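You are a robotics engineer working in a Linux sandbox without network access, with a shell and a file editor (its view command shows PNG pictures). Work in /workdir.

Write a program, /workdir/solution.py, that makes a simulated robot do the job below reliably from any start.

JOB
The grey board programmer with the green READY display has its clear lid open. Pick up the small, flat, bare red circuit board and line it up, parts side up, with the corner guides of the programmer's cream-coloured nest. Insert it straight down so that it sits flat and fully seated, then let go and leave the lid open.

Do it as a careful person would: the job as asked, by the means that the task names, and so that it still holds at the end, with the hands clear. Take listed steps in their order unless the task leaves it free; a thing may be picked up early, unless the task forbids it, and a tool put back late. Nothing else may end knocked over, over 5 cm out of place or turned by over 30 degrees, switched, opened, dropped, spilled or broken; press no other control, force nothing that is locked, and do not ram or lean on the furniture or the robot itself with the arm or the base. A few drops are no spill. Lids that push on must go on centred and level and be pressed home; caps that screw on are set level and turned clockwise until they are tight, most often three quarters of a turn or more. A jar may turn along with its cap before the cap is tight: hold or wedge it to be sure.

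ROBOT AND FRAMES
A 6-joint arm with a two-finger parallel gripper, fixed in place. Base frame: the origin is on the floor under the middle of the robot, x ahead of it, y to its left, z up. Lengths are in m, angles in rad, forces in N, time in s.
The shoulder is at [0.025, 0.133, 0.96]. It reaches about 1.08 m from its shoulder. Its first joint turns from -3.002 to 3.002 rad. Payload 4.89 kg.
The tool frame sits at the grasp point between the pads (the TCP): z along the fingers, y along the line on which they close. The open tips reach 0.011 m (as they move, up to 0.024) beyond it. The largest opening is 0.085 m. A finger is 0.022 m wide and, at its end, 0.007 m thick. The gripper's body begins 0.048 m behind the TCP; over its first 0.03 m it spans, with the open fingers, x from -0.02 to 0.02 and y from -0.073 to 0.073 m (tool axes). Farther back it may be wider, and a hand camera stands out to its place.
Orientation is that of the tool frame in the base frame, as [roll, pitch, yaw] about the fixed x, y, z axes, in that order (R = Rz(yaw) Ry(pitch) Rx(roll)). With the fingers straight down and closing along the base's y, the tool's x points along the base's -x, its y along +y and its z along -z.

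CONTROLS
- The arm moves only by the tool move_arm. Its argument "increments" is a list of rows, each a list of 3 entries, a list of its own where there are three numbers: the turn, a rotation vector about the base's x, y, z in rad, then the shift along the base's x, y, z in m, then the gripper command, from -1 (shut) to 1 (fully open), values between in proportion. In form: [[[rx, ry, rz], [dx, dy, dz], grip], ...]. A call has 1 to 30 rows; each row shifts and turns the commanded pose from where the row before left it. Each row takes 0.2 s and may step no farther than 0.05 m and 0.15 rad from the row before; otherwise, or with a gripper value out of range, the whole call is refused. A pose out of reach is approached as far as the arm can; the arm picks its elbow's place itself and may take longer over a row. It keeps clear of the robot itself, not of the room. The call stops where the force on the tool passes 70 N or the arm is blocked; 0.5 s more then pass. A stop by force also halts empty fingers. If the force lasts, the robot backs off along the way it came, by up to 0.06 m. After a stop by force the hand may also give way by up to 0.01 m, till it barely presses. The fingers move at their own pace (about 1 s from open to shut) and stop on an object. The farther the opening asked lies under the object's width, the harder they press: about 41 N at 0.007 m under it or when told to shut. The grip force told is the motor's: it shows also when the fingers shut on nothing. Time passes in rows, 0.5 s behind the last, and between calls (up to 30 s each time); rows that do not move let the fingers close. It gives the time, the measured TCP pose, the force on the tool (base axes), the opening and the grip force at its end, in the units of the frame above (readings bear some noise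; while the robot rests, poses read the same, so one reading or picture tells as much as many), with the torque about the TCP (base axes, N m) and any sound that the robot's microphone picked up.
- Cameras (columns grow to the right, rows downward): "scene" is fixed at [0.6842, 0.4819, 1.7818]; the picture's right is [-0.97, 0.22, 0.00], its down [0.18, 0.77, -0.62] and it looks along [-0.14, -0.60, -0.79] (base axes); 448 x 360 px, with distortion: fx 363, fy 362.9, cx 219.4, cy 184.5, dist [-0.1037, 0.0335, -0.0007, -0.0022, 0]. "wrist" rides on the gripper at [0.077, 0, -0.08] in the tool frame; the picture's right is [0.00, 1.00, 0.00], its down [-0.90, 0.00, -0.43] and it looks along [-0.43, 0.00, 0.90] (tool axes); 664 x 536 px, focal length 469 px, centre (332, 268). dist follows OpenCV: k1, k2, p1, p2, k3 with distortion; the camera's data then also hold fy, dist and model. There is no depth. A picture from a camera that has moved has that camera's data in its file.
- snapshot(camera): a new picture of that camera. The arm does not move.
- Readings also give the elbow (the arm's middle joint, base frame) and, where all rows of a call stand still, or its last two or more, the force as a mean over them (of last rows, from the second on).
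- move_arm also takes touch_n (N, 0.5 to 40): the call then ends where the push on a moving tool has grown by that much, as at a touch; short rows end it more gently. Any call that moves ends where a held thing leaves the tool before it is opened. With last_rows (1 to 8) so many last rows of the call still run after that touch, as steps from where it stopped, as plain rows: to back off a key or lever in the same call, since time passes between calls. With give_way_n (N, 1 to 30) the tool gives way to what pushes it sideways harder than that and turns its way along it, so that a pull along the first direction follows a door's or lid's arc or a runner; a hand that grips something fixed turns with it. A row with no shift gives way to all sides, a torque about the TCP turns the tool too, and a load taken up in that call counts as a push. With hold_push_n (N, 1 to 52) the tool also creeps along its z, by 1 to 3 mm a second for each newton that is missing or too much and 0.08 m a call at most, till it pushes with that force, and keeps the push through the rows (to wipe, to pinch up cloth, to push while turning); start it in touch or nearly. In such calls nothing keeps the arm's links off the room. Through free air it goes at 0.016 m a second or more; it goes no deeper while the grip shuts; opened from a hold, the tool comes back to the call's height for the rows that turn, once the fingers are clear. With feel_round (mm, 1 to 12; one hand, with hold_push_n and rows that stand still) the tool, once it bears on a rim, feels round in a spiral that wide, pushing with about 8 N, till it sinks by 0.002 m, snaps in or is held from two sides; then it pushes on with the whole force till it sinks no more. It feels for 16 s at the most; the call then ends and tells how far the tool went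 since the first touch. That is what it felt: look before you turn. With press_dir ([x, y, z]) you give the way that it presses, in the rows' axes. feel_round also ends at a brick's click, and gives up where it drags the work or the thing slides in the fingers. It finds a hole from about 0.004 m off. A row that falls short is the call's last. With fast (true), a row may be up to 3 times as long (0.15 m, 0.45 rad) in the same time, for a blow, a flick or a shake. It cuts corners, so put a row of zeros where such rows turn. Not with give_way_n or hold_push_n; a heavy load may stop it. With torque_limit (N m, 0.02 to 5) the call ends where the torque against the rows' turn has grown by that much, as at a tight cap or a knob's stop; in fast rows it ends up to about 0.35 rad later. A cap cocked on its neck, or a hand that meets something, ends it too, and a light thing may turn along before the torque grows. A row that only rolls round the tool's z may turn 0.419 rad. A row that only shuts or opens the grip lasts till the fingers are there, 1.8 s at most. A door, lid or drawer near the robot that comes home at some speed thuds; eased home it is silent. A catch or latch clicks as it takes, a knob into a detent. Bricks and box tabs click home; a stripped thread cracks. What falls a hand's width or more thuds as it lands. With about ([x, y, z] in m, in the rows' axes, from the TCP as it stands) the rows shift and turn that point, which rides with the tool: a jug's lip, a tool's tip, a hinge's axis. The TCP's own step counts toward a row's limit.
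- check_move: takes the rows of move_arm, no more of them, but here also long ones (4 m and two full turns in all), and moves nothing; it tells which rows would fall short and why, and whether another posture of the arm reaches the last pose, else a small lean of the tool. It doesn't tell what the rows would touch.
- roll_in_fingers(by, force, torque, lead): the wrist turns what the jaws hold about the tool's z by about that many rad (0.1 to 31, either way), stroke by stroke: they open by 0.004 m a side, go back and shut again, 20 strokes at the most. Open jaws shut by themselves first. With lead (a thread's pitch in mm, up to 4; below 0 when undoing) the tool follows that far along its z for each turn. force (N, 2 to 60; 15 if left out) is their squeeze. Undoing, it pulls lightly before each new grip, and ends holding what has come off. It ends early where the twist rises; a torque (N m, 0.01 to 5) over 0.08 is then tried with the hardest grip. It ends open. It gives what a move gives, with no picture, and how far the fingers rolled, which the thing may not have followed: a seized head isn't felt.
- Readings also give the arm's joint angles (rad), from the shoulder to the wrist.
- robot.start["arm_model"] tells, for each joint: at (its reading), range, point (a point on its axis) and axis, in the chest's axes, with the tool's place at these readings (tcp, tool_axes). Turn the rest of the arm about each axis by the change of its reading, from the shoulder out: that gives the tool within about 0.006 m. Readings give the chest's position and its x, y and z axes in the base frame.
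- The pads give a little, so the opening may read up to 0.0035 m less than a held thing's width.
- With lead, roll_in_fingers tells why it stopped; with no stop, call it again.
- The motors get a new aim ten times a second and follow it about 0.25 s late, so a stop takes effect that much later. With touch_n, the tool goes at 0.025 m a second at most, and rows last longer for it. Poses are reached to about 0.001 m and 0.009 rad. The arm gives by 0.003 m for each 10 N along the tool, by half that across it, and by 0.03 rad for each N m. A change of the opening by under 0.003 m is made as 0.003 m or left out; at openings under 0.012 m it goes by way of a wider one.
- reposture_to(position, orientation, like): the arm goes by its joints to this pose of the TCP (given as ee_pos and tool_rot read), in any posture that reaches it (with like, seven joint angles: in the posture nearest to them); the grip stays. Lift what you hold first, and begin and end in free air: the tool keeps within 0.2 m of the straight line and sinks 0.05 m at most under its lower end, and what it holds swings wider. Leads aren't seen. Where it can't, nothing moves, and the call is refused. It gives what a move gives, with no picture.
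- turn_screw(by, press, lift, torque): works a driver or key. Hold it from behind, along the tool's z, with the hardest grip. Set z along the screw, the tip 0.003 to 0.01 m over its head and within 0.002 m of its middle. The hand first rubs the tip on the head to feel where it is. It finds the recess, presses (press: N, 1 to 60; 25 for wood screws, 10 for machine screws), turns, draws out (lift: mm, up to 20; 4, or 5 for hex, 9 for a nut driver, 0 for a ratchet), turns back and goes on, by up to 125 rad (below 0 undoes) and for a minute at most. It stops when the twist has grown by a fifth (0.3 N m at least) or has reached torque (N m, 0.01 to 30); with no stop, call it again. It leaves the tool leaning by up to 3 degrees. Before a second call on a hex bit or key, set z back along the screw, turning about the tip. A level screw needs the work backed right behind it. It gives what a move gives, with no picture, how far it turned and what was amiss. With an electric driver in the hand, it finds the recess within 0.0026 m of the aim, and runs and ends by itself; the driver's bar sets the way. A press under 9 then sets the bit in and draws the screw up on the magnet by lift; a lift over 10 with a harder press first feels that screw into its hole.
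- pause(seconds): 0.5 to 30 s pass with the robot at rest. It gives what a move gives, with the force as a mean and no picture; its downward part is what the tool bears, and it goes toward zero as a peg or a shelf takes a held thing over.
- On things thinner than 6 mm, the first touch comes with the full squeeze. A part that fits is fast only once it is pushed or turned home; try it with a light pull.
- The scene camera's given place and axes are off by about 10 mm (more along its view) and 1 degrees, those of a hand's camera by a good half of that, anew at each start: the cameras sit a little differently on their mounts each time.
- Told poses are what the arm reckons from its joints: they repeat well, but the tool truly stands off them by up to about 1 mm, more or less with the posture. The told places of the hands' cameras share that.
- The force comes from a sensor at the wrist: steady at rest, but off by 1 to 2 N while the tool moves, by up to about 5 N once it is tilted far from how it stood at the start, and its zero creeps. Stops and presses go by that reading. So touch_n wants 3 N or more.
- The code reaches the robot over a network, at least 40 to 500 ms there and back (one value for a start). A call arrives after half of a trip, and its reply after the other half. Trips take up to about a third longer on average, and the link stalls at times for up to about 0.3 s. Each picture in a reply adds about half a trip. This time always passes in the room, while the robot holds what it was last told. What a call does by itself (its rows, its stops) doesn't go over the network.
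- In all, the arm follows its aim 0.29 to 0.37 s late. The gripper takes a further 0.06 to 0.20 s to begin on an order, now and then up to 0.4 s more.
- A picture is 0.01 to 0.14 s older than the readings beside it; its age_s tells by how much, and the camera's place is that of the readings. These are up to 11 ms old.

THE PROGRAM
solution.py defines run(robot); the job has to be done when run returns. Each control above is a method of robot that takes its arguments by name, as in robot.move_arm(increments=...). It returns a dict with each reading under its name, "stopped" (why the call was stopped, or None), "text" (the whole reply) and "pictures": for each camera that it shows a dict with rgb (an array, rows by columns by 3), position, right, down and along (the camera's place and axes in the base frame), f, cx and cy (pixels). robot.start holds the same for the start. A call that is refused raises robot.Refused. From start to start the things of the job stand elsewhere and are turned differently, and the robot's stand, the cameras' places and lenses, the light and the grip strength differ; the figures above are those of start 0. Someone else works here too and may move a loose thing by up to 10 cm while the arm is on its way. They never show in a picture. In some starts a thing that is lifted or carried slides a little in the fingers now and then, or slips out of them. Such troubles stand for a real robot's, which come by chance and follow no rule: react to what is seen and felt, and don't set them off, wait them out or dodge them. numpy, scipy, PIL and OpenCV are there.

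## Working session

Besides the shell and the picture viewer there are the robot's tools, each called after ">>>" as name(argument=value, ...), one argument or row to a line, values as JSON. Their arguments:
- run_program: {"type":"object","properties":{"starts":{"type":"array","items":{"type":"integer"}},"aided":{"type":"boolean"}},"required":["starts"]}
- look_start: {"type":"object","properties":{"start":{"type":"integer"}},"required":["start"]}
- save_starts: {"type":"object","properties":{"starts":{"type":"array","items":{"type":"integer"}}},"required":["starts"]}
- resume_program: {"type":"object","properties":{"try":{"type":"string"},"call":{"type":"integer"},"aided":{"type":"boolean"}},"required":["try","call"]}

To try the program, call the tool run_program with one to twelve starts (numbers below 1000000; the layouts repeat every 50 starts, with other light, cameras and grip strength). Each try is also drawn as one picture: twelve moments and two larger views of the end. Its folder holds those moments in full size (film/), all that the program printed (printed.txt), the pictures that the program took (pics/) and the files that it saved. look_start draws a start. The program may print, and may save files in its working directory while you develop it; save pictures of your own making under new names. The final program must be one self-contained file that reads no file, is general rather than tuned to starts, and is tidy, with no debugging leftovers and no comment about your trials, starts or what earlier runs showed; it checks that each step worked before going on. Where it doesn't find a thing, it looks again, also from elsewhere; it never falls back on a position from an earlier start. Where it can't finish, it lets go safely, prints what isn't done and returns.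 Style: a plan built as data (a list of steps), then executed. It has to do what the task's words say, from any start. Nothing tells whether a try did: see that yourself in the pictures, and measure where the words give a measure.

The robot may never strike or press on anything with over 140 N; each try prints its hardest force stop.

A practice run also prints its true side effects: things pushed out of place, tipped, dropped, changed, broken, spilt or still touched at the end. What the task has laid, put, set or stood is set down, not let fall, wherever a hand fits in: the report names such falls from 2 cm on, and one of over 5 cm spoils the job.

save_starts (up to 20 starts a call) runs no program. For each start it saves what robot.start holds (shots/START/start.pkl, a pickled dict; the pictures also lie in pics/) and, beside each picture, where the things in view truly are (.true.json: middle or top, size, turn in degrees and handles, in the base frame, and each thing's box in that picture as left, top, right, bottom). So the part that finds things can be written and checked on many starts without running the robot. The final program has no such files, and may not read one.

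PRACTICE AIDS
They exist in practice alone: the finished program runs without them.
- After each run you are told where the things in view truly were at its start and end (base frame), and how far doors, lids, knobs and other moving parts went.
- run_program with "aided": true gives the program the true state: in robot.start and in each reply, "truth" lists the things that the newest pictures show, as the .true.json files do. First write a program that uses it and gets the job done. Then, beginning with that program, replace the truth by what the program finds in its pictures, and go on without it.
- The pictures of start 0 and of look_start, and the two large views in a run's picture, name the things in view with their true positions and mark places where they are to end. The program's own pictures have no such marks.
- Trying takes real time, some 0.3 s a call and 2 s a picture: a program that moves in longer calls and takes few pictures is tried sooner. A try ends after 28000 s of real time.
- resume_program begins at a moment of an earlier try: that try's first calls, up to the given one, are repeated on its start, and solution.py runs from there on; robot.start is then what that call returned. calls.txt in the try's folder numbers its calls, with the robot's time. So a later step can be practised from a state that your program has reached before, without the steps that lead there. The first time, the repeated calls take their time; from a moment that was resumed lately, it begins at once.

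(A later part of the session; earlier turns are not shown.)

```bash
cd /workdir && ls && cat build.sh && cat src/a_arm.py
```

```text
build.sh
bundle0.py
lib.py
mont.py
pics
rect0.py
runs
shots
solution.py
src
start0
t_cal.py
t_model.py
t_scene.py
tile.py
zoom.py
#!/bin/bash
cd /workdir; cat src/a_arm.py src/b_vision.py > lib.py; [ -f src/c_job.py ] && cat src/a_arm.py src/b_vision.py src/c_job.py > solution.py; true
"""Put the bare red circuit board into the nest of the board programmer.

Frames: the nest's and the board's own frames have u along the long side and v along the
short side. The board sits right when both coincide: its pads then lie over the printed
mark, at -u and +v, and +v points at the lid.
"""
from collections import namedtuple

import cv2
import numpy as np
from scipy.ndimage import gaussian_filter1d, map_coordinates
from scipy.optimize import least_squares
from scipy.spatial.transform import Rotation

UP = np.array([0.0, 0.0, 1.0])
FINGERS_DOWN = np.diag([-1.0, 1.0, -1.0])
FULL_OPENING = 0.085


class StepFailed(Exception):
    """A step's check did not pass."""


# ---------------------------------------------------------------- geometry

def turn(vector):
    return cv2.Rodrigues(np.asarray(vector, float))[0]


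def turn_vector(matrix):
    return Rotation.from_matrix(matrix).as_rotvec()


def wrap(angle):
    return (angle + np.pi) % (2 * np.pi) - np.pi


class Pose:
    """A frame: its origin p and its axes, the columns of R."""

    def __init__(self, p, R=np.eye(3)):
        self.p, self.R = np.array(p, float), np.array(R, float)

    @classmethod
    def level(cls, p, yaw):
        return cls(p, turn(UP * yaw))

    def __matmul__(self, other):
        return Pose(self.world(other.p), self.R @ other.R)

    def inverse(self):
        return Pose(-self.p @ self.R, self.R.T)

    def world(self, points):
        return np.asarray(points) @ self.R.T + self.p

    def local(self, points):
        return (np.asarray(points) - self.p) @ self.R

    def shifted(self, shift):
        return Pose(self.p + shift, self.R)

    def nudged(self, step):
        """Shifted by step[:3] and turned by step[3:6], both in its own axes."""
        return self @ Pose(step[:3], turn(step[3:6]))

    @property
    def yaw(self):
        return np.arctan2(self.R[1, 0], self.R[0, 0])

    @property
    def tilt(self):
        return np.arccos(min(1.0, abs(self.R[2, 2])))


def tool_pose(p, yaw, lean=(0.0, 0.0, 0.0)):
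    """Fingers down, the camera looking towards yaw, then leant by a rotation vector."""
    return Pose(p, turn(lean) @ turn(UP * yaw) @ FINGERS_DOWN)


def yaw_and_lean(tool):
    axis = np.cross(-UP, tool.R[:, 2])
    size = np.linalg.norm(axis)
    lean = axis / max(size, 1e-9) * np.arctan2(size, -tool.R[2, 2])
    return Pose(tool.p, turn(-lean) @ tool.R @ FINGERS_DOWN).yaw, lean


def tip_reach(opening):
    """How far the fingertips stand beyond the TCP; they swing on a linkage."""
    return np.interp(opening, [0.0, 0.03, 0.05, 0.064, 0.07, 0.077, 0.085],
                     [0.024, 0.0235, 0.0206, 0.0177, 0.0162, 0.0138, 0.011])


# ---------------------------------------------------------------- the arm

class Arm:
    """Moves the tool, and keeps track of the commanded and the measured pose."""

    JOINTS = [0, 1, 3, 4, 5, 6]
    MARGIN = np.array([0.05, 0.05, 0.2, 0.05, 0.05, 0.04])

    def __init__(self, robot):
        self.robot, self.reading = robot, robot.start
        self.opening = FULL_OPENING
        self.aim = self.pose
        model = robot.start["arm_model"]
        chest = Pose(robot.start["chest position"], np.transpose(robot.start["chest axes"]))
        self.home = np.array(model["at"])[self.JOINTS]
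        self.limits = np.array(model["range"])[self.JOINTS]
        self.points = chest.world(np.array(model["point"])[self.JOINTS])
        self.axes = np.array(model["axis"])[self.JOINTS] @ chest.R.T
        self.home_pose = self.pose

    @property
    def pose(self):
        axes = Rotation.from_euler("xyz", self.reading["tool_rot"]).as_matrix()
        return Pose(self.reading["ee_pos"], axes)

    def outward(self, p):
        """The level direction from the arm's first axis to p."""
        away = (p - self.points[0]) * [1, 1, 0]
        return away / np.linalg.norm(away)

    def bearing(self, p):
        return np.arctan2(*self.outward(p)[1::-1])

    def first_joint(self, p):
        side = (self.home_pose.p - self.points[0]) @ self.axes[1]
        distance = np.linalg.norm((p - self.points[0])[:2])
        return self.bearing(p) - np.arcsin(min(1.0, side / distance))

    def unwound_yaw(self, tool):
        """The tool's yaw, counted the way round that the last joint can turn."""
        middle = self.first_joint(tool.p)
        return middle + wrap(yaw_and_lean(tool)[0] - middle)

    def forward(self, joints):
        moved, points, axes = Pose(np.zeros(3)), [], []
        for angle, point, axis in zip(joints - self.home, self.points, self.axes):
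            points.append(moved.world(point))
            axes.append(moved.R @ axis)
            R = turn(axis * angle)
            moved = moved @ Pose(point - R @ point, R)
        return moved @ self.home_pose, np.array(points), np.array(axes)

    def reaches(self, tool):
        """Whether the elbow-up posture reaches the pose, clear of the joints' ends."""
        first = self.first_joint(tool.p)
        joints = np.array([first, 0.6, 1.0, 1.6, np.pi / 2, first - self.unwound_yaw(tool)])
        for _ in range(25):
            at, points, axes = self.forward(joints)
            error = np.r_[tool.p - at.p, turn_vector(tool.R @ at.R.T)]
            if np.linalg.norm(error) < 2e-4:
                return bool(np.all(joints > self.limits[:, 0] + self.MARGIN)
                            and np.all(joints < self.limits[:, 1] - self.MARGIN))
            J = np.vstack([np.cross(axes, at.p - points).T, axes.T])
            step = np.linalg.solve(J.T @ J + 1e-5 * np.eye(6), J.T @ error)
            joints = joints + step * min(1.0, 0.3 / np.abs(step).max())
        return False

    def send(self, poses, **options):
        grip = 2 * self.opening / FULL_OPENING - 1
        rows = [[turn_vector(b.R @ a.R.T).tolist(), (b.p - a.p).tolist(), float(grip)]
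                for a, b in zip([self.aim] + poses, poses)]
        self.reading = self.robot.move_arm(increments=rows, **options)
        stopped = self.reading["stopped"] or ""
        if "row's line" in stopped:
            way = poses[-1].p - self.aim.p
            self.aim = self.aim.shifted(way * ((self.pose.p - self.aim.p) @ way) / (way @ way))
        elif stopped or "out of reach" in self.reading["text"]:
            self.aim = self.pose
        else:
            self.aim = poses[-1]
        return stopped

    def move(self, goal, step=0.04, turn_step=0.13):
        """Go to the pose in a straight line."""
        start = self.aim
        yaws = self.unwound_yaw(start), self.unwound_yaw(goal)
        leans = yaw_and_lean(start)[1], yaw_and_lean(goal)[1]
        angle = abs(yaws[1] - yaws[0]) + np.linalg.norm(leans[1] - leans[0])
        count = int(max(1, np.ceil(np.linalg.norm(goal.p - start.p) / step),
                        np.ceil(angle / turn_step)))
        poses = [tool_pose(start.p + s * (goal.p - start.p), yaws[0] + s * (yaws[1] - yaws[0]),
                           leans[0] + s * (leans[1] - leans[0]))
                 for s in np.arange(1, count + 1) / count]
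        for first in range(0, count, 30):
            stopped = self.send(poses[first:first + 30])
            if stopped:
                raise StepFailed(stopped.split(";")[0])
        if np.linalg.norm(self.pose.p - goal.p) > 0.008:
            raise StepFailed("the arm fell short of its aim")

    def feel(self, shift, step, force=3.5):
        """Shift the tool until it touches something. Tells whether it did."""
        shift = np.asarray(shift, float)
        count = int(np.clip(np.ceil(np.linalg.norm(shift) / step), 1, 30))
        poses = [self.aim.shifted(shift * (k + 1) / count) for k in range(count)]
        stopped = self.send(poses, touch_n=force)
        if "left the tool" in stopped:
            raise StepFailed("the board left the fingers")
        return bool(stopped)

    def set_opening(self, opening):
        self.opening = opening
        self.send([self.aim])
```

```bash
cd /workdir && cat src/b_vision.py
```

```text
# ---------------------------------------------------------------- what the things look like

Slab = namedtuple("Slab", "half_u half_v top bottom colour")

BENCH_GUESS = 0.9
BOARD = Slab(0.035, 0.0255, 0.0016, 0.0, (1.0, -1.0, 0.0))
PLATE = Slab(0.052, 0.045, 0.0, -0.001, (1.0, 1.0, -1.0))
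NEST_HEIGHT = 0.042
GUIDE_HEIGHT = 0.008
LABEL = (-0.0295, -0.017)


class View:
    """A picture with its camera."""

    def __init__(self, picture, tool=None, opening=FULL_OPENING):
        self.rgb = picture["rgb"].astype(np.float32)
        axes = np.transpose([picture["right"], picture["down"], picture["along"]])
        self.told = Pose(picture["position"], Rotation.from_matrix(axes).as_matrix())
        self.camera = self.told
        self.focal = np.array([picture["f"], picture.get("fy", picture["f"])])
        self.centre = np.array([picture["cx"], picture["cy"]]) - 0.5
        self.dist = np.array(picture.get("dist", np.zeros(5)), float)
        self.tool, self.opening = tool, opening

    def mounted(self, mount_error):
        self.camera = self.told.nudged(mount_error)
        return self

    def pixels(self, points):
        q = self.camera.local(points)
        depth = np.maximum(q[..., 2], 1e-3)
        x, y = q[..., 0] / depth, q[..., 1] / depth
        if self.dist.any():
            k1, k2, p1, p2, k3 = self.dist
            r2 = np.minimum(x * x + y * y, 1.0)
            gain = 1 + r2 * (k1 + r2 * (k2 + r2 * k3))
            x, y = (x * gain + 2 * p1 * x * y + p2 * (r2 + 2 * x * x),
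                    y * gain + 2 * p2 * x * y + p1 * (r2 + 2 * y * y))
        return np.stack([x, y], -1) * self.focal + self.centre

    def rays(self, pixels):
        flat = ((np.reshape(pixels, (-1, 1, 2)) - self.centre) / self.focal).astype(float)
        flat = cv2.undistortPoints(flat, np.eye(3), self.dist)[:, 0]
        return np.c_[flat, np.ones(len(flat))]

    def on_level(self, pixels, z):
        """Where the pixels' rays meet the height z."""
        rays = self.rays(pixels) @ self.camera.R.T
        return self.camera.p + rays * ((z - self.camera.p[2]) / np.minimum(rays[:, 2:], -0.05))

    def open_sight(self, *outlines):
        """A mask of the pixels that neither the fingers nor the given outlines hide."""
        mask = np.ones(self.rgb.shape[:2], np.uint8)
        outlines = list(outlines)
        if self.tool is not None:
            inner, tip = self.opening / 2 - 0.002, tip_reach(self.opening)
            for side in (-1, 1):
                for half, outer, z0, z1 in ((0.013, 0.012, tip + 0.002, tip - 0.04),
                                            (0.018, 0.03, tip - 0.03, tip - 0.06)):
                    outlines.append(self.tool.world([[x, side * y, z] for x in (-half, half)
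                                                     for y in (inner, inner + outer)
                                                     for z in (z0, z1)]))
        for outline in outlines:
            corners = np.clip(self.pixels(outline), -3000, 3000).astype(np.int32)
            cv2.fillConvexPoly(mask, cv2.convexHull(corners), 0)
        return mask

    def flattened(self, frame, us, vs):
        """The picture on a grid in the frame's u-v plane, and where that grid is seen."""
        u, v = np.meshgrid(us, vs)
        at = self.pixels(frame.world(np.stack([u, v, 0 * u], -1))).astype(np.float32)
        spacing = np.linalg.norm(at[len(vs) // 2, len(us) // 2] - at[len(vs) // 2, len(us) // 2 - 1])
        rgb = self.rgb if spacing < 1.5 else cv2.GaussianBlur(self.rgb, (0, 0), min(spacing, 12) / 2.5)
        image = cv2.remap(rgb, at, None, cv2.INTER_LINEAR, borderMode=cv2.BORDER_REPLICATE)
        return image, cv2.remap(self.open_sight(), at, None, cv2.INTER_NEAREST) > 0


def rim(slab, margin=0.0, z=None):
    u, v = slab.half_u + margin, slab.half_v + margin
    z = slab.top if z is None else z
    return np.array([[u, v, z], [-u, v, z], [-u, -v, z], [u, -v, z]])


def redness(rgb):
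    """Near 1 for the board's red, near 0 for grey, brass and cream, below 0 for the mat."""
    r, g, b = np.moveaxis(rgb, -1, 0)
    return (r - g - np.maximum(g - b, 0) - 0.5 * np.maximum(b - g, 0)) / (r + 20)


def programmer_features(rgb):
    r, g, b = np.moveaxis(rgb + 15, -1, 0)
    return np.dstack([np.log(r + g + b), 3 * np.log((r + g) / (2 * b)),
                      1.5 * np.log(2 * g / (r + b))]).astype(np.float32)


def programmer_template(cell):
    """The programmer from above, 0.14 m by 0.15 m: bench, case, plate, display and button."""
    u, v = np.meshgrid(np.arange(-69.5, 70), np.arange(-99.5, 50))
    image = np.full(u.shape + (3,), 170, np.float32)
    for (u0, u1, v0, v1), colour in (((-60, 60, -90, 66), (62, 66, 76)),
                                     ((-52, 52, -45, 45), (195, 182, 135)),
                                     ((-52, 21, -81, -60), (14, 20, 22)),
                                     ((-46, 14, -76, -64), (55, 115, 85)),
                                     ((37, 49, -76, -64), (25, 125, 50))):
        image[(u > u0) & (u < u1) & (v > v0) & (v < v1)] = colour
    scale = 0.001 / cell
    return programmer_features(cv2.resize(image, None, fx=scale, fy=scale, interpolation=cv2.INTER_AREA))


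def match_programmer(view, centre, radius, yaws, cell):
    """The nest's pose at which the programmer fits the picture best, and how well it does."""
    template = programmer_template(cell)
    grid = np.arange(-radius - 0.1, radius + 0.1, cell)
    best = (-1.0, None)
    for yaw in yaws:
        frame = Pose.level(centre, yaw)
        image, seen = view.flattened(frame, grid, grid)
        scores = cv2.matchTemplate(programmer_features(image), template, cv2.TM_CCOEFF_NORMED)
        share = cv2.matchTemplate(seen.astype(np.float32), np.ones(template.shape[:2], np.float32),
                                  cv2.TM_CCORR) / template[..., 0].size
        _, score, _, (column, row) = cv2.minMaxLoc(np.where(share > 0.7, scores, -1))
        if score > best[0]:
            place = [grid[column] - cell / 2 + 0.07, grid[row] - cell / 2 + 0.1, 0]
            best = (score, Pose.level(frame.world(place), yaw))
    return best


def spot_nest(view, z):
    """A rough pose of the nest, or None if the picture doesn't show it."""
    centre = view.on_level(view.centre, z)[0]
    radius = min(0.9, 0.9 * np.linalg.norm(centre - view.camera.p))
    score, nest = match_programmer(view, centre, radius, np.radians(np.arange(0, 360, 12)), 0.005)
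    if nest is not None:
        yaws = nest.yaw + np.radians(np.arange(-9, 10, 1.5))
        score, nest = match_programmer(view, nest.p, 0.02, yaws, 0.002)
    return nest if score > 0.55 else None


def red_patches(view, z):
    """Board-like red patches, the likeliest first, as (middle at height z, outline in pixels)."""
    red = (redness(cv2.GaussianBlur(view.rgb, (0, 0), 0.8)) > 0.24).astype(np.uint8)
    if view.tool is not None:
        red = cv2.morphologyEx(red, cv2.MORPH_OPEN, np.ones((3, 3), np.uint8))
        red = cv2.morphologyEx(red, cv2.MORPH_CLOSE, np.ones((7, 7), np.uint8))
    patches = []
    for contour in cv2.findContours(red, cv2.RETR_EXTERNAL, cv2.CHAIN_APPROX_SIMPLE)[0]:
        if cv2.contourArea(contour) < 15:
            continue
        outline = cv2.convexHull(contour)[:, 0]
        flat = view.on_level(outline, z)[:, :2].astype(np.float32)
        middle, size, _ = cv2.minAreaRect(flat)
        solidity = cv2.contourArea(contour) / cv2.contourArea(outline)
        if 0.025 < max(size) < 0.16 and min(size) > 0.012:
            misfit = (abs(np.log(max(size) / 0.07)) + abs(np.log(min(size) / 0.051))
                      + 2 - solidity - cv2.contourArea(flat) / (size[0] * size[1]))
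            patches.append((misfit, np.r_[middle, z], outline))
    return [patch[1:] for patch in sorted(patches, key=lambda patch: patch[0])]


Edges = namedtuple("Edges", "points pixels normals sides sought")


def trace_edges(view, pose, slab, reach, sight):
    """Look for the slab's outline in the picture, up to reach pixels from where it should be."""
    eye, corners = pose.local(view.camera.p), rim(slab)
    along = np.linspace(0.06, 0.94, 24)[:, None]
    points, outer, tangents = [], [], []
    for a, b in zip(corners, np.roll(corners, -1, 0)):
        out = (a + b) * [0.5, 0.5, 0]
        line = a + along * (b - a)
        if (eye - a) @ out > 0:
            line[:, 2] = slab.bottom
        points.append(line)
        outer.append(line + 0.02 * out)
        tangents.append(line + 0.02 * (b - a))
    points = np.vstack(points)
    at = view.pixels(pose.world(points))
    tangent = view.pixels(pose.world(np.vstack(tangents))) - at
    tangent /= np.linalg.norm(tangent, axis=1, keepdims=True) + 1e-9
    normal = tangent[:, ::-1] * [1, -1]
    normal *= np.sign(np.sum(normal * (view.pixels(pose.world(np.vstack(outer))) - at), 1))[:, None]

    offsets = np.arange(-reach - 2, reach + 2.01, 0.25)
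    grid = (at[:, None, None] + normal[:, None, None] * offsets[:, None, None]
            + tangent[:, None, None] * np.arange(-2, 3)[:, None])
    profiles = map_coordinates(view.rgb @ np.float32(slab.colour), [grid[..., 1], grid[..., 0]],
                               order=1, mode="nearest").mean(2)
    fall = -gaussian_filter1d(profiles, 3, axis=1, order=1)[:, 7:-7] * 4
    peak = 1 + np.argmax(fall[:, 1:-1], 1)
    before, top, after = (fall[np.arange(len(at)), peak + k] for k in (-1, 0, 1))
    shift = offsets[7 + peak] + 0.25 * (after - before) / np.maximum(2 * (2 * top - before - after), 1e-6)
    sought = map_coordinates(sight, [at[:, 1], at[:, 0]], order=0) > 0
    found = sought & (top > 5) & (top >= before) & (top >= after)
    return Edges(points[found], (at + normal * shift[:, None])[found], normal[found],
                 np.repeat(np.arange(4), len(along))[found], int(sought.sum()))


def edge_errors(view, pose, edges):
    return np.sum((edges.pixels - view.pixels(pose.world(edges.points))) * edges.normals, 1)


def fit_slab(view, guess, slab, doubt, reaches, sight):
    """Fit the slab's pose to its outline. doubt says how far each of the pose's six numbers
    may stray. Returns the pose, the share of the outline that fits and the count per side."""
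    step, doubt = np.zeros(6), np.asarray(doubt)
    for reach in reaches:
        edges = trace_edges(view, guess.nudged(step * doubt), slab, reach, sight)
        step = least_squares(
            lambda x: np.r_[edge_errors(view, guess.nudged(x * doubt), edges), 0.5 * x], step,
            loss="cauchy", f_scale=max(0.5, reach / 6), max_nfev=25).x
    pose = guess.nudged(step * doubt)
    good = np.abs(edge_errors(view, pose, edges)) < 1.0
    return pose, good.sum() / max(edges.sought, 1), np.bincount(edges.sides[good], minlength=4)


def calibrate(views, nests):
    """From several views of the nest: its pose and how the hand camera is off its told mount."""
    traced = [trace_edges(view, nest, PLATE, 2, view.open_sight()) for view, nest in zip(views, nests)]
    doubt = np.array([0.004] * 3 + [0.01] * 3)

    def nest_at(x):
        return Pose.level(nests[0].p + 0.01 * x[6:9], nests[0].yaw + 0.01 * x[9])

    def errors(x):
        fits = [edge_errors(view.mounted(x[:6] * doubt), nest_at(x), edges) - x[10]
                for view, edges in zip(views, traced)]
        return np.concatenate(fits + [x[:6], 4 * x[10:]])

    x = least_squares(errors, np.zeros(11), loss="soft_l1").x
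    x = least_squares(errors, x, loss="cauchy", f_scale=0.7).x
    return nest_at(x), x[:6] * doubt, np.median(np.abs(errors(x)))


Board = namedtuple("Board", "pose parts_up whole")


def board_guesses(view, outline, z):
    """Poses to start a fit from: lying level, or in the perspective of its four corners."""
    flat = view.on_level(outline, z)[:, :2].astype(np.float32)
    middle, size, angle = cv2.minAreaRect(flat)
    yaw = np.radians(angle) + (np.pi / 2 if size[1] > size[0] else 0)
    middle = np.r_[middle, z]
    scale = np.sqrt(0.0705 * 0.0515 / (size[0] * size[1]))
    yield Pose.level(view.camera.p + scale * (middle - view.camera.p) - UP * BOARD.top / 2, yaw)
    yield Pose.level(middle, yaw)
    hull = outline.astype(np.float32)
    for tolerance in np.linspace(0.01, 0.08, 8) * cv2.arcLength(hull, True):
        corners = cv2.approxPolyDP(hull, tolerance, True)[:, 0]
        if len(corners) == 4:
            break
    else:
        return
    if cv2.contourArea(corners, True) > 0:
        corners = corners[::-1]
    for first in range(2):
        seen = np.ascontiguousarray(view.rays(np.roll(corners, first, 0))[:, :2])
        _, turns, shifts, _ = cv2.solvePnPGeneric(rim(BOARD, z=0.0), seen, np.eye(3), None,
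                                                  flags=cv2.SOLVEPNP_IPPE)
        for vector, shift in list(zip(turns, shifts))[:1]:
            if np.isfinite(vector).all():
                yield view.camera @ Pose(shift.ravel(), turn(vector))


def fit_board(view, guesses):
    """The board that fits the picture best, turned so that its label lies where it should."""
    sight, best = view.open_sight(), None
    for guess in guesses:
        pose, share, counts = fit_slab(view, guess, BOARD, [0.01] * 3 + [0.15] * 3, (12, 6, 3, 2), sight)
        if np.sort(counts)[1] >= 5 and (best is None or counts.sum() > best[2].sum() + 3):
            best = pose, share, counts
            if counts.sum() > 80:
                break
    if best is None or best[1] < 0.5:
        return None
    pose, _, counts = best
    face = pose @ Pose(UP * BOARD.top)
    image, seen = view.flattened(face, np.linspace(-0.033, 0.033, 67), np.linspace(-0.023, 0.023, 47))
    red = redness(image)
    if not seen.any() or np.median(red[seen]) < 0.15:
        return None
    u, v = np.meshgrid(np.linspace(-0.033, 0.033, 67), np.linspace(-0.023, 0.023, 47))
    parts = (np.abs(u - LABEL[0]) < 0.003) & ((np.abs(v - LABEL[1]) < 0.003) | (np.abs(v) < 0.003))
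    bare = (np.abs(u - LABEL[0] - 0.011) < 0.003) & (v < 0.004) & (v > -0.012)
    marks = []
    for half_turn in (1, -1):
        at_parts, at_bare = (red[zone[::half_turn, ::half_turn] & seen] for zone in (parts, bare))
        known = len(at_parts) > 10 and len(at_bare) > 10
        marks.append(1 - np.median(at_parts) / max(np.median(at_bare), 0.05) if known else 0.0)
    if marks[1] > marks[0]:
        pose = pose @ Pose.level(np.zeros(3), np.pi)
    return Board(pose, max(marks) > 0.5, counts.min() >= 8)


def find_board(view, z):
    for _, outline in red_patches(view, z)[:3]:
        board = fit_board(view, board_guesses(view, outline, z))
        if board is not None:
            return board
    return None
```

```bash
cd /workdir && cat t_cal.py && cat solution.py | tail -120 && ls runs | head -80
```

```text
import pickle,json,time,glob,sys,numpy as np
from lib import *
np.set_printoptions(suppress=True,linewidth=200,precision=2)
def load(run):
    D=pickle.load(open(run+'/data.pkl','rb')); fs=sorted(glob.glob(run+'/pics/*wrist.png'))[1:]
    out={}
    for d,f in zip(D['views'],fs):
        p=dict(d['meta']); p['rgb']=cv2.imread(f)[:,:,::-1]; r=d['reading']
        out[d['tag']]=(View(p,Pose(r['ee_pos'],Rotation.from_euler('xyz',r['tool_rot']).as_matrix()),r['width']),d['truth'])
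    return out
def nestfit(v,guess):
    sc,g=match_programmer(v,guess.p,.05,guess.yaw+np.radians([-4,-2,0,2,4]),.002)
    return (sc,)+fit_slab(v,g,PLATE,[.01]*3+[.02,.02,.05],(16,8,4,2),v.open_sight())
if __name__=='__main__':
  for s in [1,2,4,5,8,11,15,22,24,27]:
    V=load(f'runs/010_start{s}'); T=V['n0'][1]["programmer's nest"]; tn=Pose.level(T['top'],np.radians(T['yaw']))
    t=time.time()
    F={k:nestfit(V[k][0],tn.shifted([.02,-.02,0])) for k in V if k[0]=='n'}
    print(s,[(round(f[0],2),round(float(f[2]),2)) for f in F.values()],round(time.time()-t,1))
    for ks in (['n0','n1','n2'],['n0','n1','n2','n3'],['n0','n1','n2','n3','n4']):
        for k in V: V[k][0].mounted(np.zeros(6))
        n,m,e=calibrate([V[k][0] for k in ks],[F[k][1] for k in ks])
        print('  ',len(ks),(n.p-tn.p)*1e3,round(np.degrees(wrap(n.yaw-tn.yaw)),2),'mount',m[:3]*1e3,np.degrees(m[3:]),round(e,2))
    for k in ('b0','b1'):
        v,T=V[k]; v.mounted(m); t=time.time(); b=find_board(v,n.p[2]-.038); T=T['circuit board']
        print('  ',k,b and ((b.pose.p-[*T['centre'][:2],.903])*1e3,round(np.degrees(wrap(b.pose.yaw-np.radians(T['yaw']))),1),round(np.degrees(b.pose.tilt),1),b[1:]),round(time.time()-t,2))

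    @property
    def pose(self):
        axes = Rotation.from_euler("xyz", self.reading["tool_rot"]).as_matrix()
        return Pose(self.reading["ee_pos"], axes)

    def outward(self, p):
        """The level direction from the arm's first axis to p."""
        away = (p - self.points[0]) * [1, 1, 0]
        return away / np.linalg.norm(away)

    def bearing(self, p):
        return np.arctan2(*self.outward(p)[1::-1])

    def first_joint(self, p):
        side = (self.home_pose.p - self.points[0]) @ self.axes[1]
        distance = np.linalg.norm((p - self.points[0])[:2])
        return self.bearing(p) - np.arcsin(min(1.0, side / distance))

    def unwound_yaw(self, tool):
        """The tool's yaw, counted the way round that the last joint can turn."""
        middle = self.first_joint(tool.p)
        return middle + wrap(yaw_and_lean(tool)[0] - middle)

    def forward(self, joints):
        moved, points, axes = Pose(np.zeros(3)), [], []
        for angle, point, axis in zip(joints - self.home, self.points, self.axes):
            points.append(moved.world(point))
            axes.append(moved.R @ axis)
            R = turn(axis * angle)
            moved = moved @ Pose(point - R @ point, R)
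        return moved @ self.home_pose, np.array(points), np.array(axes)

    def reaches(self, tool):
        """Whether the elbow-up posture reaches the pose, clear of the joints' ends."""
        first = self.first_joint(tool.p)
        joints = np.array([first, 0.6, 1.0, 1.6, np.pi / 2, first - self.unwound_yaw(tool)])
        for _ in range(25):
            at, points, axes = self.forward(joints)
            error = np.r_[tool.p - at.p, turn_vector(tool.R @ at.R.T)]
            if np.linalg.norm(error) < 2e-4:
                return bool(np.all(joints > self.limits[:, 0] + self.MARGIN)
                            and np.all(joints < self.limits[:, 1] - self.MARGIN))
            J = np.vstack([np.cross(axes, at.p - points).T, axes.T])
            step = np.linalg.solve(J.T @ J + 1e-5 * np.eye(6), J.T @ error)
            joints = joints + step * min(1.0, 0.3 / np.abs(step).max())
        return False

    def send(self, poses, **options):
        grip = 2 * self.opening / FULL_OPENING - 1
        rows = [[turn_vector(b.R @ a.R.T).tolist(), (b.p - a.p).tolist(), float(grip)]
                for a, b in zip([self.aim] + poses, poses)]
        self.reading = self.robot.move_arm(increments=rows, **options)
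        stopped = self.reading["stopped"] or ""
        if "row's line" in stopped:
            way = poses[-1].p - self.aim.p
            self.aim = self.aim.shifted(way * ((self.pose.p - self.aim.p) @ way) / (way @ way))
        elif stopped or "out of reach" in self.reading["text"]:
            self.aim = self.pose
        else:
            self.aim = poses[-1]
        return stopped

    def move(self, goal, step=0.04, turn_step=0.13):
        """Go to the pose in a straight line."""
        start = self.aim
        yaws = self.unwound_yaw(start), self.unwound_yaw(goal)
        leans = yaw_and_lean(start)[1], yaw_and_lean(goal)[1]
        angle = abs(yaws[1] - yaws[0]) + np.linalg.norm(leans[1] - leans[0])
        count = int(max(1, np.ceil(np.linalg.norm(goal.p - start.p) / step),
                        np.ceil(angle / turn_step)))
        poses = [tool_pose(start.p + s * (goal.p - start.p), yaws[0] + s * (yaws[1] - yaws[0]),
                           leans[0] + s * (leans[1] - leans[0]))
                 for s in np.arange(1, count + 1) / count]
        for first in range(0, count, 30):
            stopped = self.send(poses[first:first + 30])
            if stopped:
                raise StepFailed(stopped.split(";")[0])
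        if np.linalg.norm(self.pose.p - goal.p) > 0.008:
            raise StepFailed("the arm fell short of its aim")

    def feel(self, shift, step, force=3.5):
        """Shift the tool until it touches something. Tells whether it did."""
        shift = np.asarray(shift, float)
        count = int(np.clip(np.ceil(np.linalg.norm(shift) / step), 1, 30))
        poses = [self.aim.shifted(shift * (k + 1) / count) for k in range(count)]
        stopped = self.send(poses, touch_n=force)
        if "left the tool" in stopped:
            raise StepFailed("the board left the fingers")
        return bool(stopped)

    def set_opening(self, opening):
        self.opening = opening
        self.send([self.aim])

import pickle
def run(robot):
    arm=Arm(robot); out=[]
    T={t['name']:t for t in robot.start['truth']}
    n=np.array(T["programmer's nest"]['top']); ny=np.radians(T["programmer's nest"]['yaw']+90)
    def snap(tag):
        r=robot.snapshot(camera='wrist'); T.update({t['name']:t for t in r['truth']})
        print(tag,np.round((arm.pose.p-arm.aim.p)*1e3,1),np.round(turn_vector(arm.pose.R@arm.aim.R.T)*1e3))
        out.append(dict(tag=tag,reading={k:v for k,v in arm.reading.items() if k not in('pictures','truth')},meta={k:v for k,v in r['pictures']['wrist'].items() if k!='rgb'},truth=dict(T)))
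    def view(tgt,yaw,dist,lean0=0,zmin=0):
        for l in np.arange(lean0,.9,.1):
            t=tool_pose([0,0,0],yaw,np.cross(arm.outward(tgt),UP)*l)
            d=t.R@np.array([-.43,0,.903])
            t.p=tgt-dist*d-t.R@np.array([.077,0,-.08])
            if t.p[2]<zmin: t.p-=d*(zmin-t.p[2])/-d[2]
            if arm.reaches(t): arm.move(t); return True
        print('unreachable'); return False
    for tag,a in (('n0',(ny,.25,0,1.09)),('n1',(ny+.9,.25,0,1.09)),('n2',(ny-.9,.25,0,1.09)),('n3',(ny,.22,.4,1.03)),('n4',(ny,.17,0,1.0))):
        if view(n,*a): snap(tag)
    view(n,ny,.25,0,1.09)
    b=np.array(T['circuit board']['centre'])
    if view(b,arm.bearing(b),.25,0,1.05): snap('b0')
    b=np.array(T['circuit board']['centre'])
    if view(b,np.radians(T['circuit board']['yaw']+90),.16,0,.97): snap('b1')
    pickle.dump(dict(views=out,start={k:v for k,v in robot.start.items() if k!='pictures'}),open('data.pkl','wb'))
002_start1
004_start0
005_start2
006_start2
006_start3
006_start7
007_start2
007_start3
008_start1
008_start12
008_start13
008_start17
008_start5
008_start52
008_start53
008_start7
008_start9
009_start13
009_start3
009_start9
010_start1
010_start11
010_start15
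010_start2
010_start22
010_start24
010_start27
010_start4
010_start5
010_start8
```

View /workdir/start0/pics/000_scene.png

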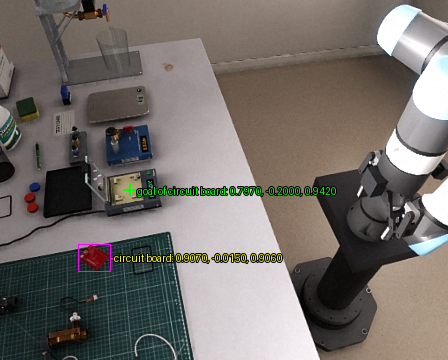

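```bash
cd /workdir && ls runs/006_start7 runs/006_start7/pics && cat runs/006_start7/printed.txt | cut -c1-400 | head -60; cat tile.py zoom.py; cat shots/22/pics/*scene.true.json | head -c 3000
```

```text
runs/006_start7:
calls.txt
film
film.png
pics
printed.txt
solution.py

runs/006_start7/pics:
000_scene.json
000_scene.png
000_wrist.json
000_wrist.png
003_wrist.json
003_wrist.png
007_wrist.json
007_wrist.png
010_wrist.json
010_wrist.png
014_wrist.json
014_wrist.png
017_wrist.json
017_wrist.png
019_wrist.json
019_wrist.png
022_wrist.json
022_wrist.png
024_wrist.json
024_wrist.png
027_wrist.json
027_wrist.png
030_wrist.json
030_wrist.png
034_wrist.json
034_wrist.png
038_wrist.json
038_wrist.png
040_wrist.json
040_wrist.png
043_wrist.json
043_wrist.png
 3.1 [0.7716, -0.0644, 1.0801] [-3.142, -0.002, -2.655] F [0.0, 0.1, 0.3] w 0.0771 0.0 []
 4.7 [0.8221, -0.0637, 0.9801] [-3.14, -0.002, -2.157] F [-0.3, 0.4, 0.1] w 0.0771 0.1 []
[([0.822, -0.064, 0.906], -34.0, 0)]
pre 6.3 [0.8218, -0.0636, 0.9302] [3.136, 0.004, -2.168] F [-0.1, 0.0, 0.7] w 0.0771 0.1 []
pre2 7.3 [0.8223, -0.0644, 0.9306] [-3.136, 0.0, -2.168] F [0.3, 0.4, 0.7] w 0.0771 0.1 []
[([0.822, -0.064, 0.906], -34.0, 0)]
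touch 11.7 [0.8225, -0.0643, 0.9161] [-3.138, 0.0, -2.168] F [0.6, 0.3, 1.1] w 0.0771 0.2 ['stopped in row 17: the force on the tool changed by as much ']
[([0.822, -0.064, 0.906], -34.0, 0)]
still 13.5 [0.8224, -0.0643, 0.9161] [-3.138, 0.0, -2.168] F [0.1, -0.1, 0.9] w 0.0771 0.0 ['mean force: [0.24, -0.1, 1.04]']
close 15.1 [0.8217, -0.0639, 0.919] [3.14, 0.002, -2.167] F [-1.7, 1.2, 5.6] w 0.0696 30.4 ['mean force: [-1.65, 0.89, 4.55]']
still 16.5 [0.8218, -0.0639, 0.919] [3.14, 0.002, -2.167] F [-2.0, 1.1, 5.9] w 0.0696 29.2 ['mean force: [-2.02, 1.16, 5.94]']
[([0.822, -0.064, 0.906], -34.0, 0)]
lift 18.5 [0.8223, -0.0648, 0.926] [-3.138, 0.0, -2.168] F [-0.4, -0.4, -0.1] w 0.0696 30.0 []
[([0.823, -0.065, 0.914], -34.0, 0)]
up 20.1 [0.8215, -0.0638, 0.9999] [-3.14, 0.0, -2.159] F [0.2, 0.0, -0.1] w 0.0696 29.0 []
[([0.822, -0.064, 0.988], -33.0, 0)]
turn 22.9 [0.7269, -0.1298, 1.0001] [-3.138, -0.002, 3.138] F [0.3, 0.4, 0.2] w 0.0696 29.4 []
[([0.727, -0.13, 0.988], -90.0, 0)]
over 24.9 [0.7467, -0.3003, 0.9997] [3.135, 0.0, 3.138] F [-0.5, -0.3, 0.2] w 0.0696 29.5 []
[([0.747, -0.301, 0.987], -90.0, 0)]
over2 26.3 [0.7475, -0.2995, 0.9759] [-3.14, 0.005, -3.136] F [-0.1, 0.1, 0.6] w 0.0696 29.7 []
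over3 27.3 [0.7469, -0.3, 0.9749] [-3.134, -0.002, 3.138] F [-0.2, 0.3, 0.4] w 0.0696 29.8 []
[([0.747, -0.301, 0.962], -90.0, 0)]
touch 32.4 [0.7468, -0.2995, 0.958] [-3.136, -0.002, 3.138] F [-0.2, 0.0, 1.1] w 0.0696 29.6 ['stopped in row 20: the force on the tool changed by as much ']
[([0.747, -0.3, 0.946], -90.0, 0)]
still 34.2 [0.7468, -0.2995, 0.9581] [-3.136, -0.002, 3.138] F [-0.3, -0.5, 0.8] w 0.0696 29.7 ['mean force: [-0.23, -0.14, 0.93]']
push 35.4 [0.7469, -0.2996, 0.9579] [-3.138, -0.002, 3.136] F [-2.7, 2.2, 4.3] w 0.0696 29.9 []
still 36.8 [0.7469, -0.2996, 0.9579] [-3.138, -0.002, 3.136] F [-2.5, 1.7, 4.9] w 0.0696 30.2 ['mean force: [-2.64, 2.01, 4.68]']
[([0.747, -0.3, 0.946], -90.0, 0)]
open 38.8 [0.7469, -0.2996, 0.9579] [-3.14, -0.002, 3.136] F [0.0, -0.1, 0.8] w 0.0765 0.0 ['mean force: [-0.12, -0.11, 0.81]']
still 40.2 [0.7469, -0.2996, 0.958] [-3.14, -0.002, 3.136] F [0.2, 0.0, 0.8] w 0.0765 0.1 ['mean force: [-0.07, -0.1, 0.74]']
[([0.747, -0.3, 0.945], -90.0, 0)]
up 42.2 [0.747, -0.2995, 0.9862] [-3.14, -0.002, 3.136] F [0.1, -0.1, 0.3] w 0.0765 0.1 []
[([0.747, -0.3, 0.945], -90.0, 0)]
up 44.2 [0.7469, -0.2996, 1.036] [-3.138, -0.002, 3.136] F [-0.2, 0.2, 0.2] w 0.0765 0.1 []
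[([0.747, -0.3, 0.945], -90.0, 0)]
import sys,cv2,numpy as np
out=sys.argv[1]; cols=int(sys.argv[2]); fs=sys.argv[3:]
ims=[cv2.imread(f) for f in fs]
h,w=ims[0].shape[:2]
ims=[cv2.putText(cv2.resize(i,(w,h)),f[-34:],(4,14),0,.45,(0,255,255),1) for i,f in zip(ims,fs)]
while len(ims)%cols: ims.append(np.zeros_like(ims[0]))
cv2.imwrite(out,np.vstack([np.hstack(ims[i:i+cols]) for i in range(0,len(ims),cols)]))
import sys,cv2,numpy as np
f,x0,y0,x1,y1,k,out=sys.argv[1],*map(int,sys.argv[2:7]),sys.argv[7]
a=cv2.imread(f)[y0:y1,x0:x1]
a=cv2.resize(a,None,fx=k,fy=k,interpolation=cv2.INTER_CUBIC)
cv2.imwrite(out,a)
{"time_s": 0.0, "things": [{"name": "circuit board", "centre": [1.011, 0.034, 0.906], "size": [0.07, 0.051, 0.007], "yaw": 175.0, "tilt": 0, "foot_top_z": [0.903, 0.91], "box": [270, 167, 297, 182]}, {"name": "programmer's nest", "top": [0.697, -0.35, 0.942], "size": [0.073, 0.054], "yaw": -90.0}, {"name": "probe lead plug", "centre": [0.72, 0.121, 0.905], "size": [0.004, 0.006, 0.018], "yaw": 76.0, "tilt": 90, "foot_top_z": [0.903, 0.907]}]}
```

```bash
cd /workdir && python tile.py pics/t.png 3 runs/006_start7/pics/{019,024,030,034,040,043}_wrist.png && cat runs/006_start7/calls.txt | cut -c1-150 | tail -25
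```

```text
12 16.7 s snapshot
13 18.5 s move_arm
14 18.7 s snapshot
15 20.1 s move_arm
16 20.3 s snapshot
17 22.9 s move_arm
18 23.1 s snapshot
19 24.9 s move_arm
20 25.1 s snapshot
21 26.3 s move_arm
22 27.3 s move_arm
23 27.5 s snapshot
24 32.4 s move_arm
25 32.6 s snapshot
26 34.2 s move_arm
27 35.4 s move_arm
28 36.8 s move_arm
29 37.0 s snapshot
30 38.8 s move_arm
31 40.2 s move_arm
32 40.4 s snapshot
33 42.2 s move_arm
34 42.4 s snapshot
35 44.2 s move_arm
36 44.4 s snapshot
```

View /workdir/pics/t.png

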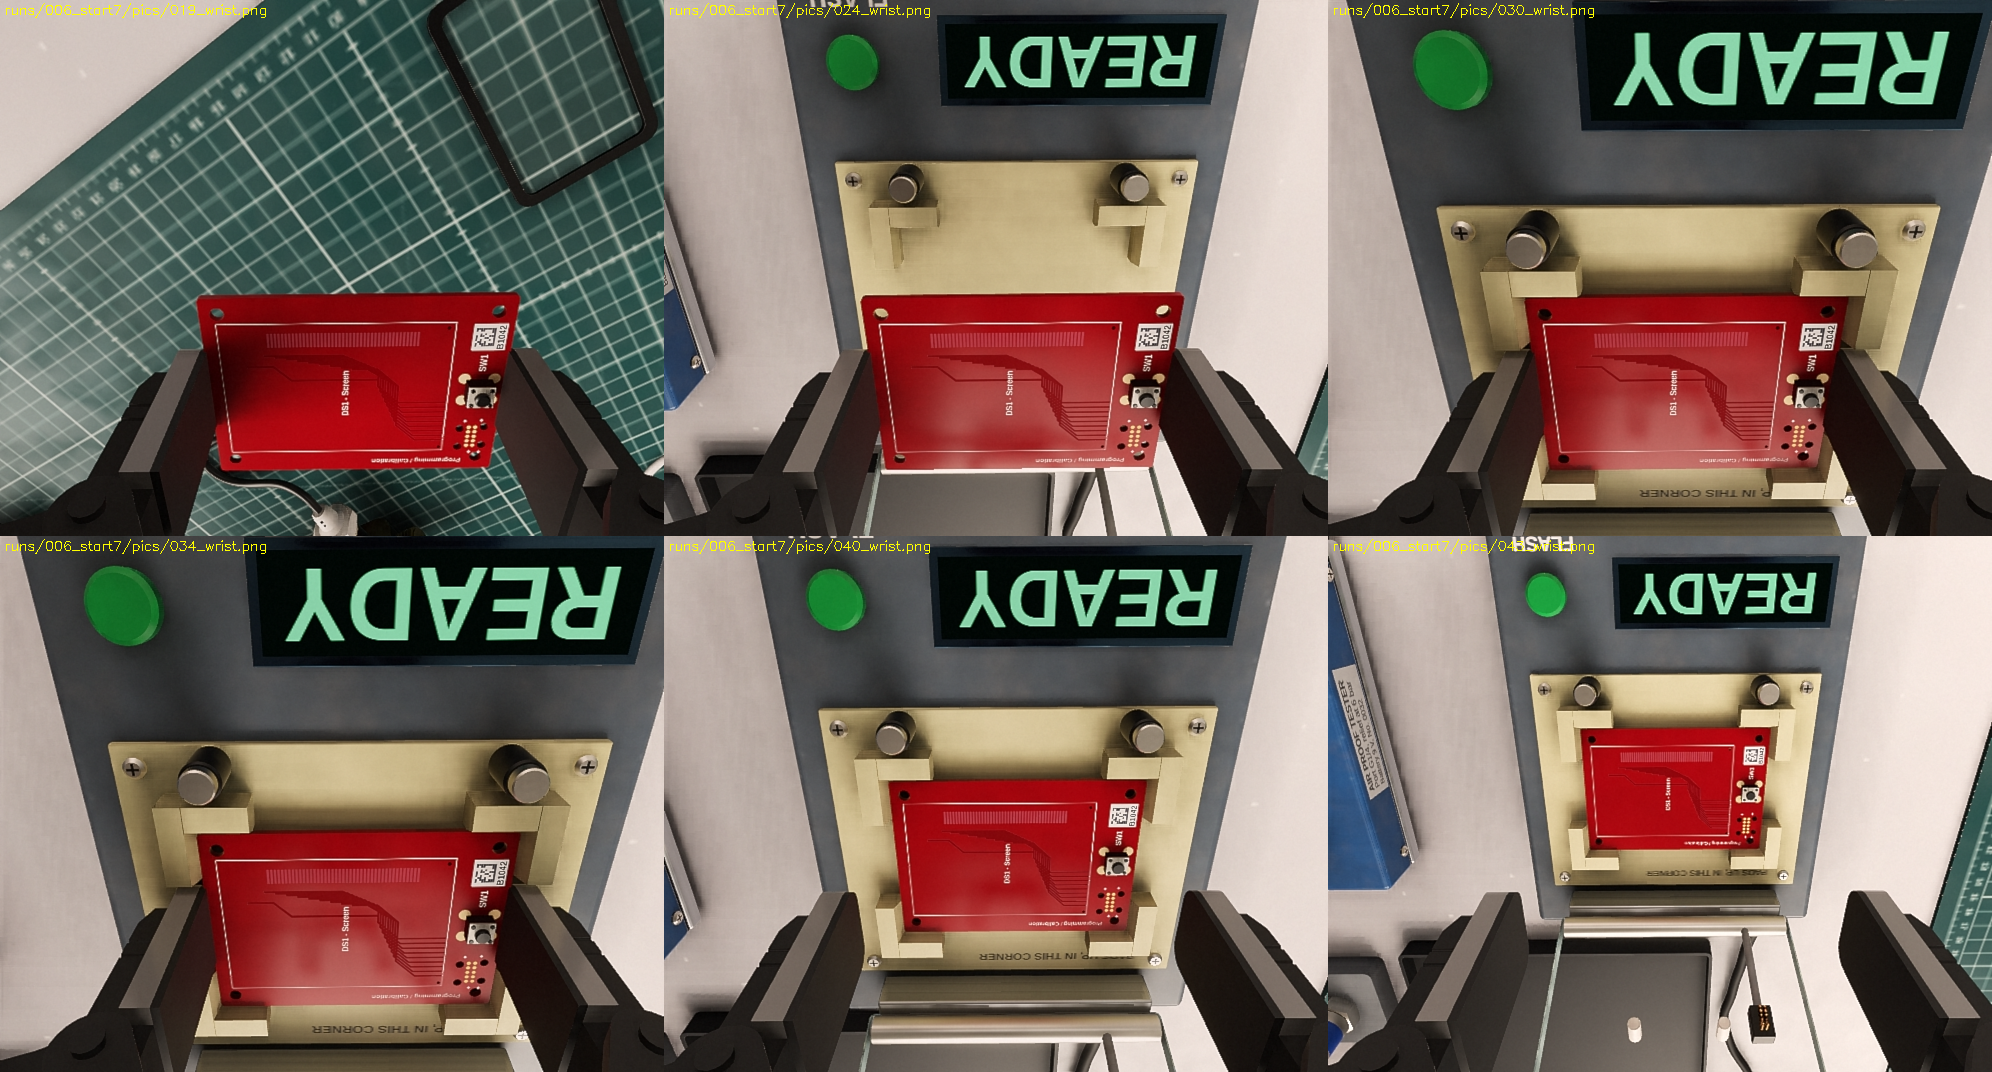

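```bash
cd /workdir && ls runs/006_start7/film && python -c "
import cv2
a=cv2.imread('runs/006_start7/film.png');print(a.shape)
import glob
for f in sorted(glob.glob('runs/006_start7/film/*'))[:14]: print(f,cv2.imread(f).shape)
"
```

```text
00_0s.png
01_6s.png
02_6s.png
03_12s.png
04_17s.png
05_23s.png
06_23s.png
07_32s.png
08_39s.png
09_44s.png
10_44s.png
11_45s.png
(1000, 1280, 3)
runs/006_start7/film/00_0s.png (400, 640, 3)
runs/006_start7/film/01_6s.png (400, 640, 3)
runs/006_start7/film/02_6s.png (400, 640, 3)
runs/006_start7/film/03_12s.png (400, 640, 3)
runs/006_start7/film/04_17s.png (400, 640, 3)
runs/006_start7/film/05_23s.png (400, 640, 3)
runs/006_start7/film/06_23s.png (400, 640, 3)
runs/006_start7/film/07_32s.png (400, 640, 3)
runs/006_start7/film/08_39s.png (400, 640, 3)
runs/006_start7/film/09_44s.png (400, 640, 3)
runs/006_start7/film/10_44s.png (400, 640, 3)
runs/006_start7/film/11_45s.png (400, 640, 3)
```

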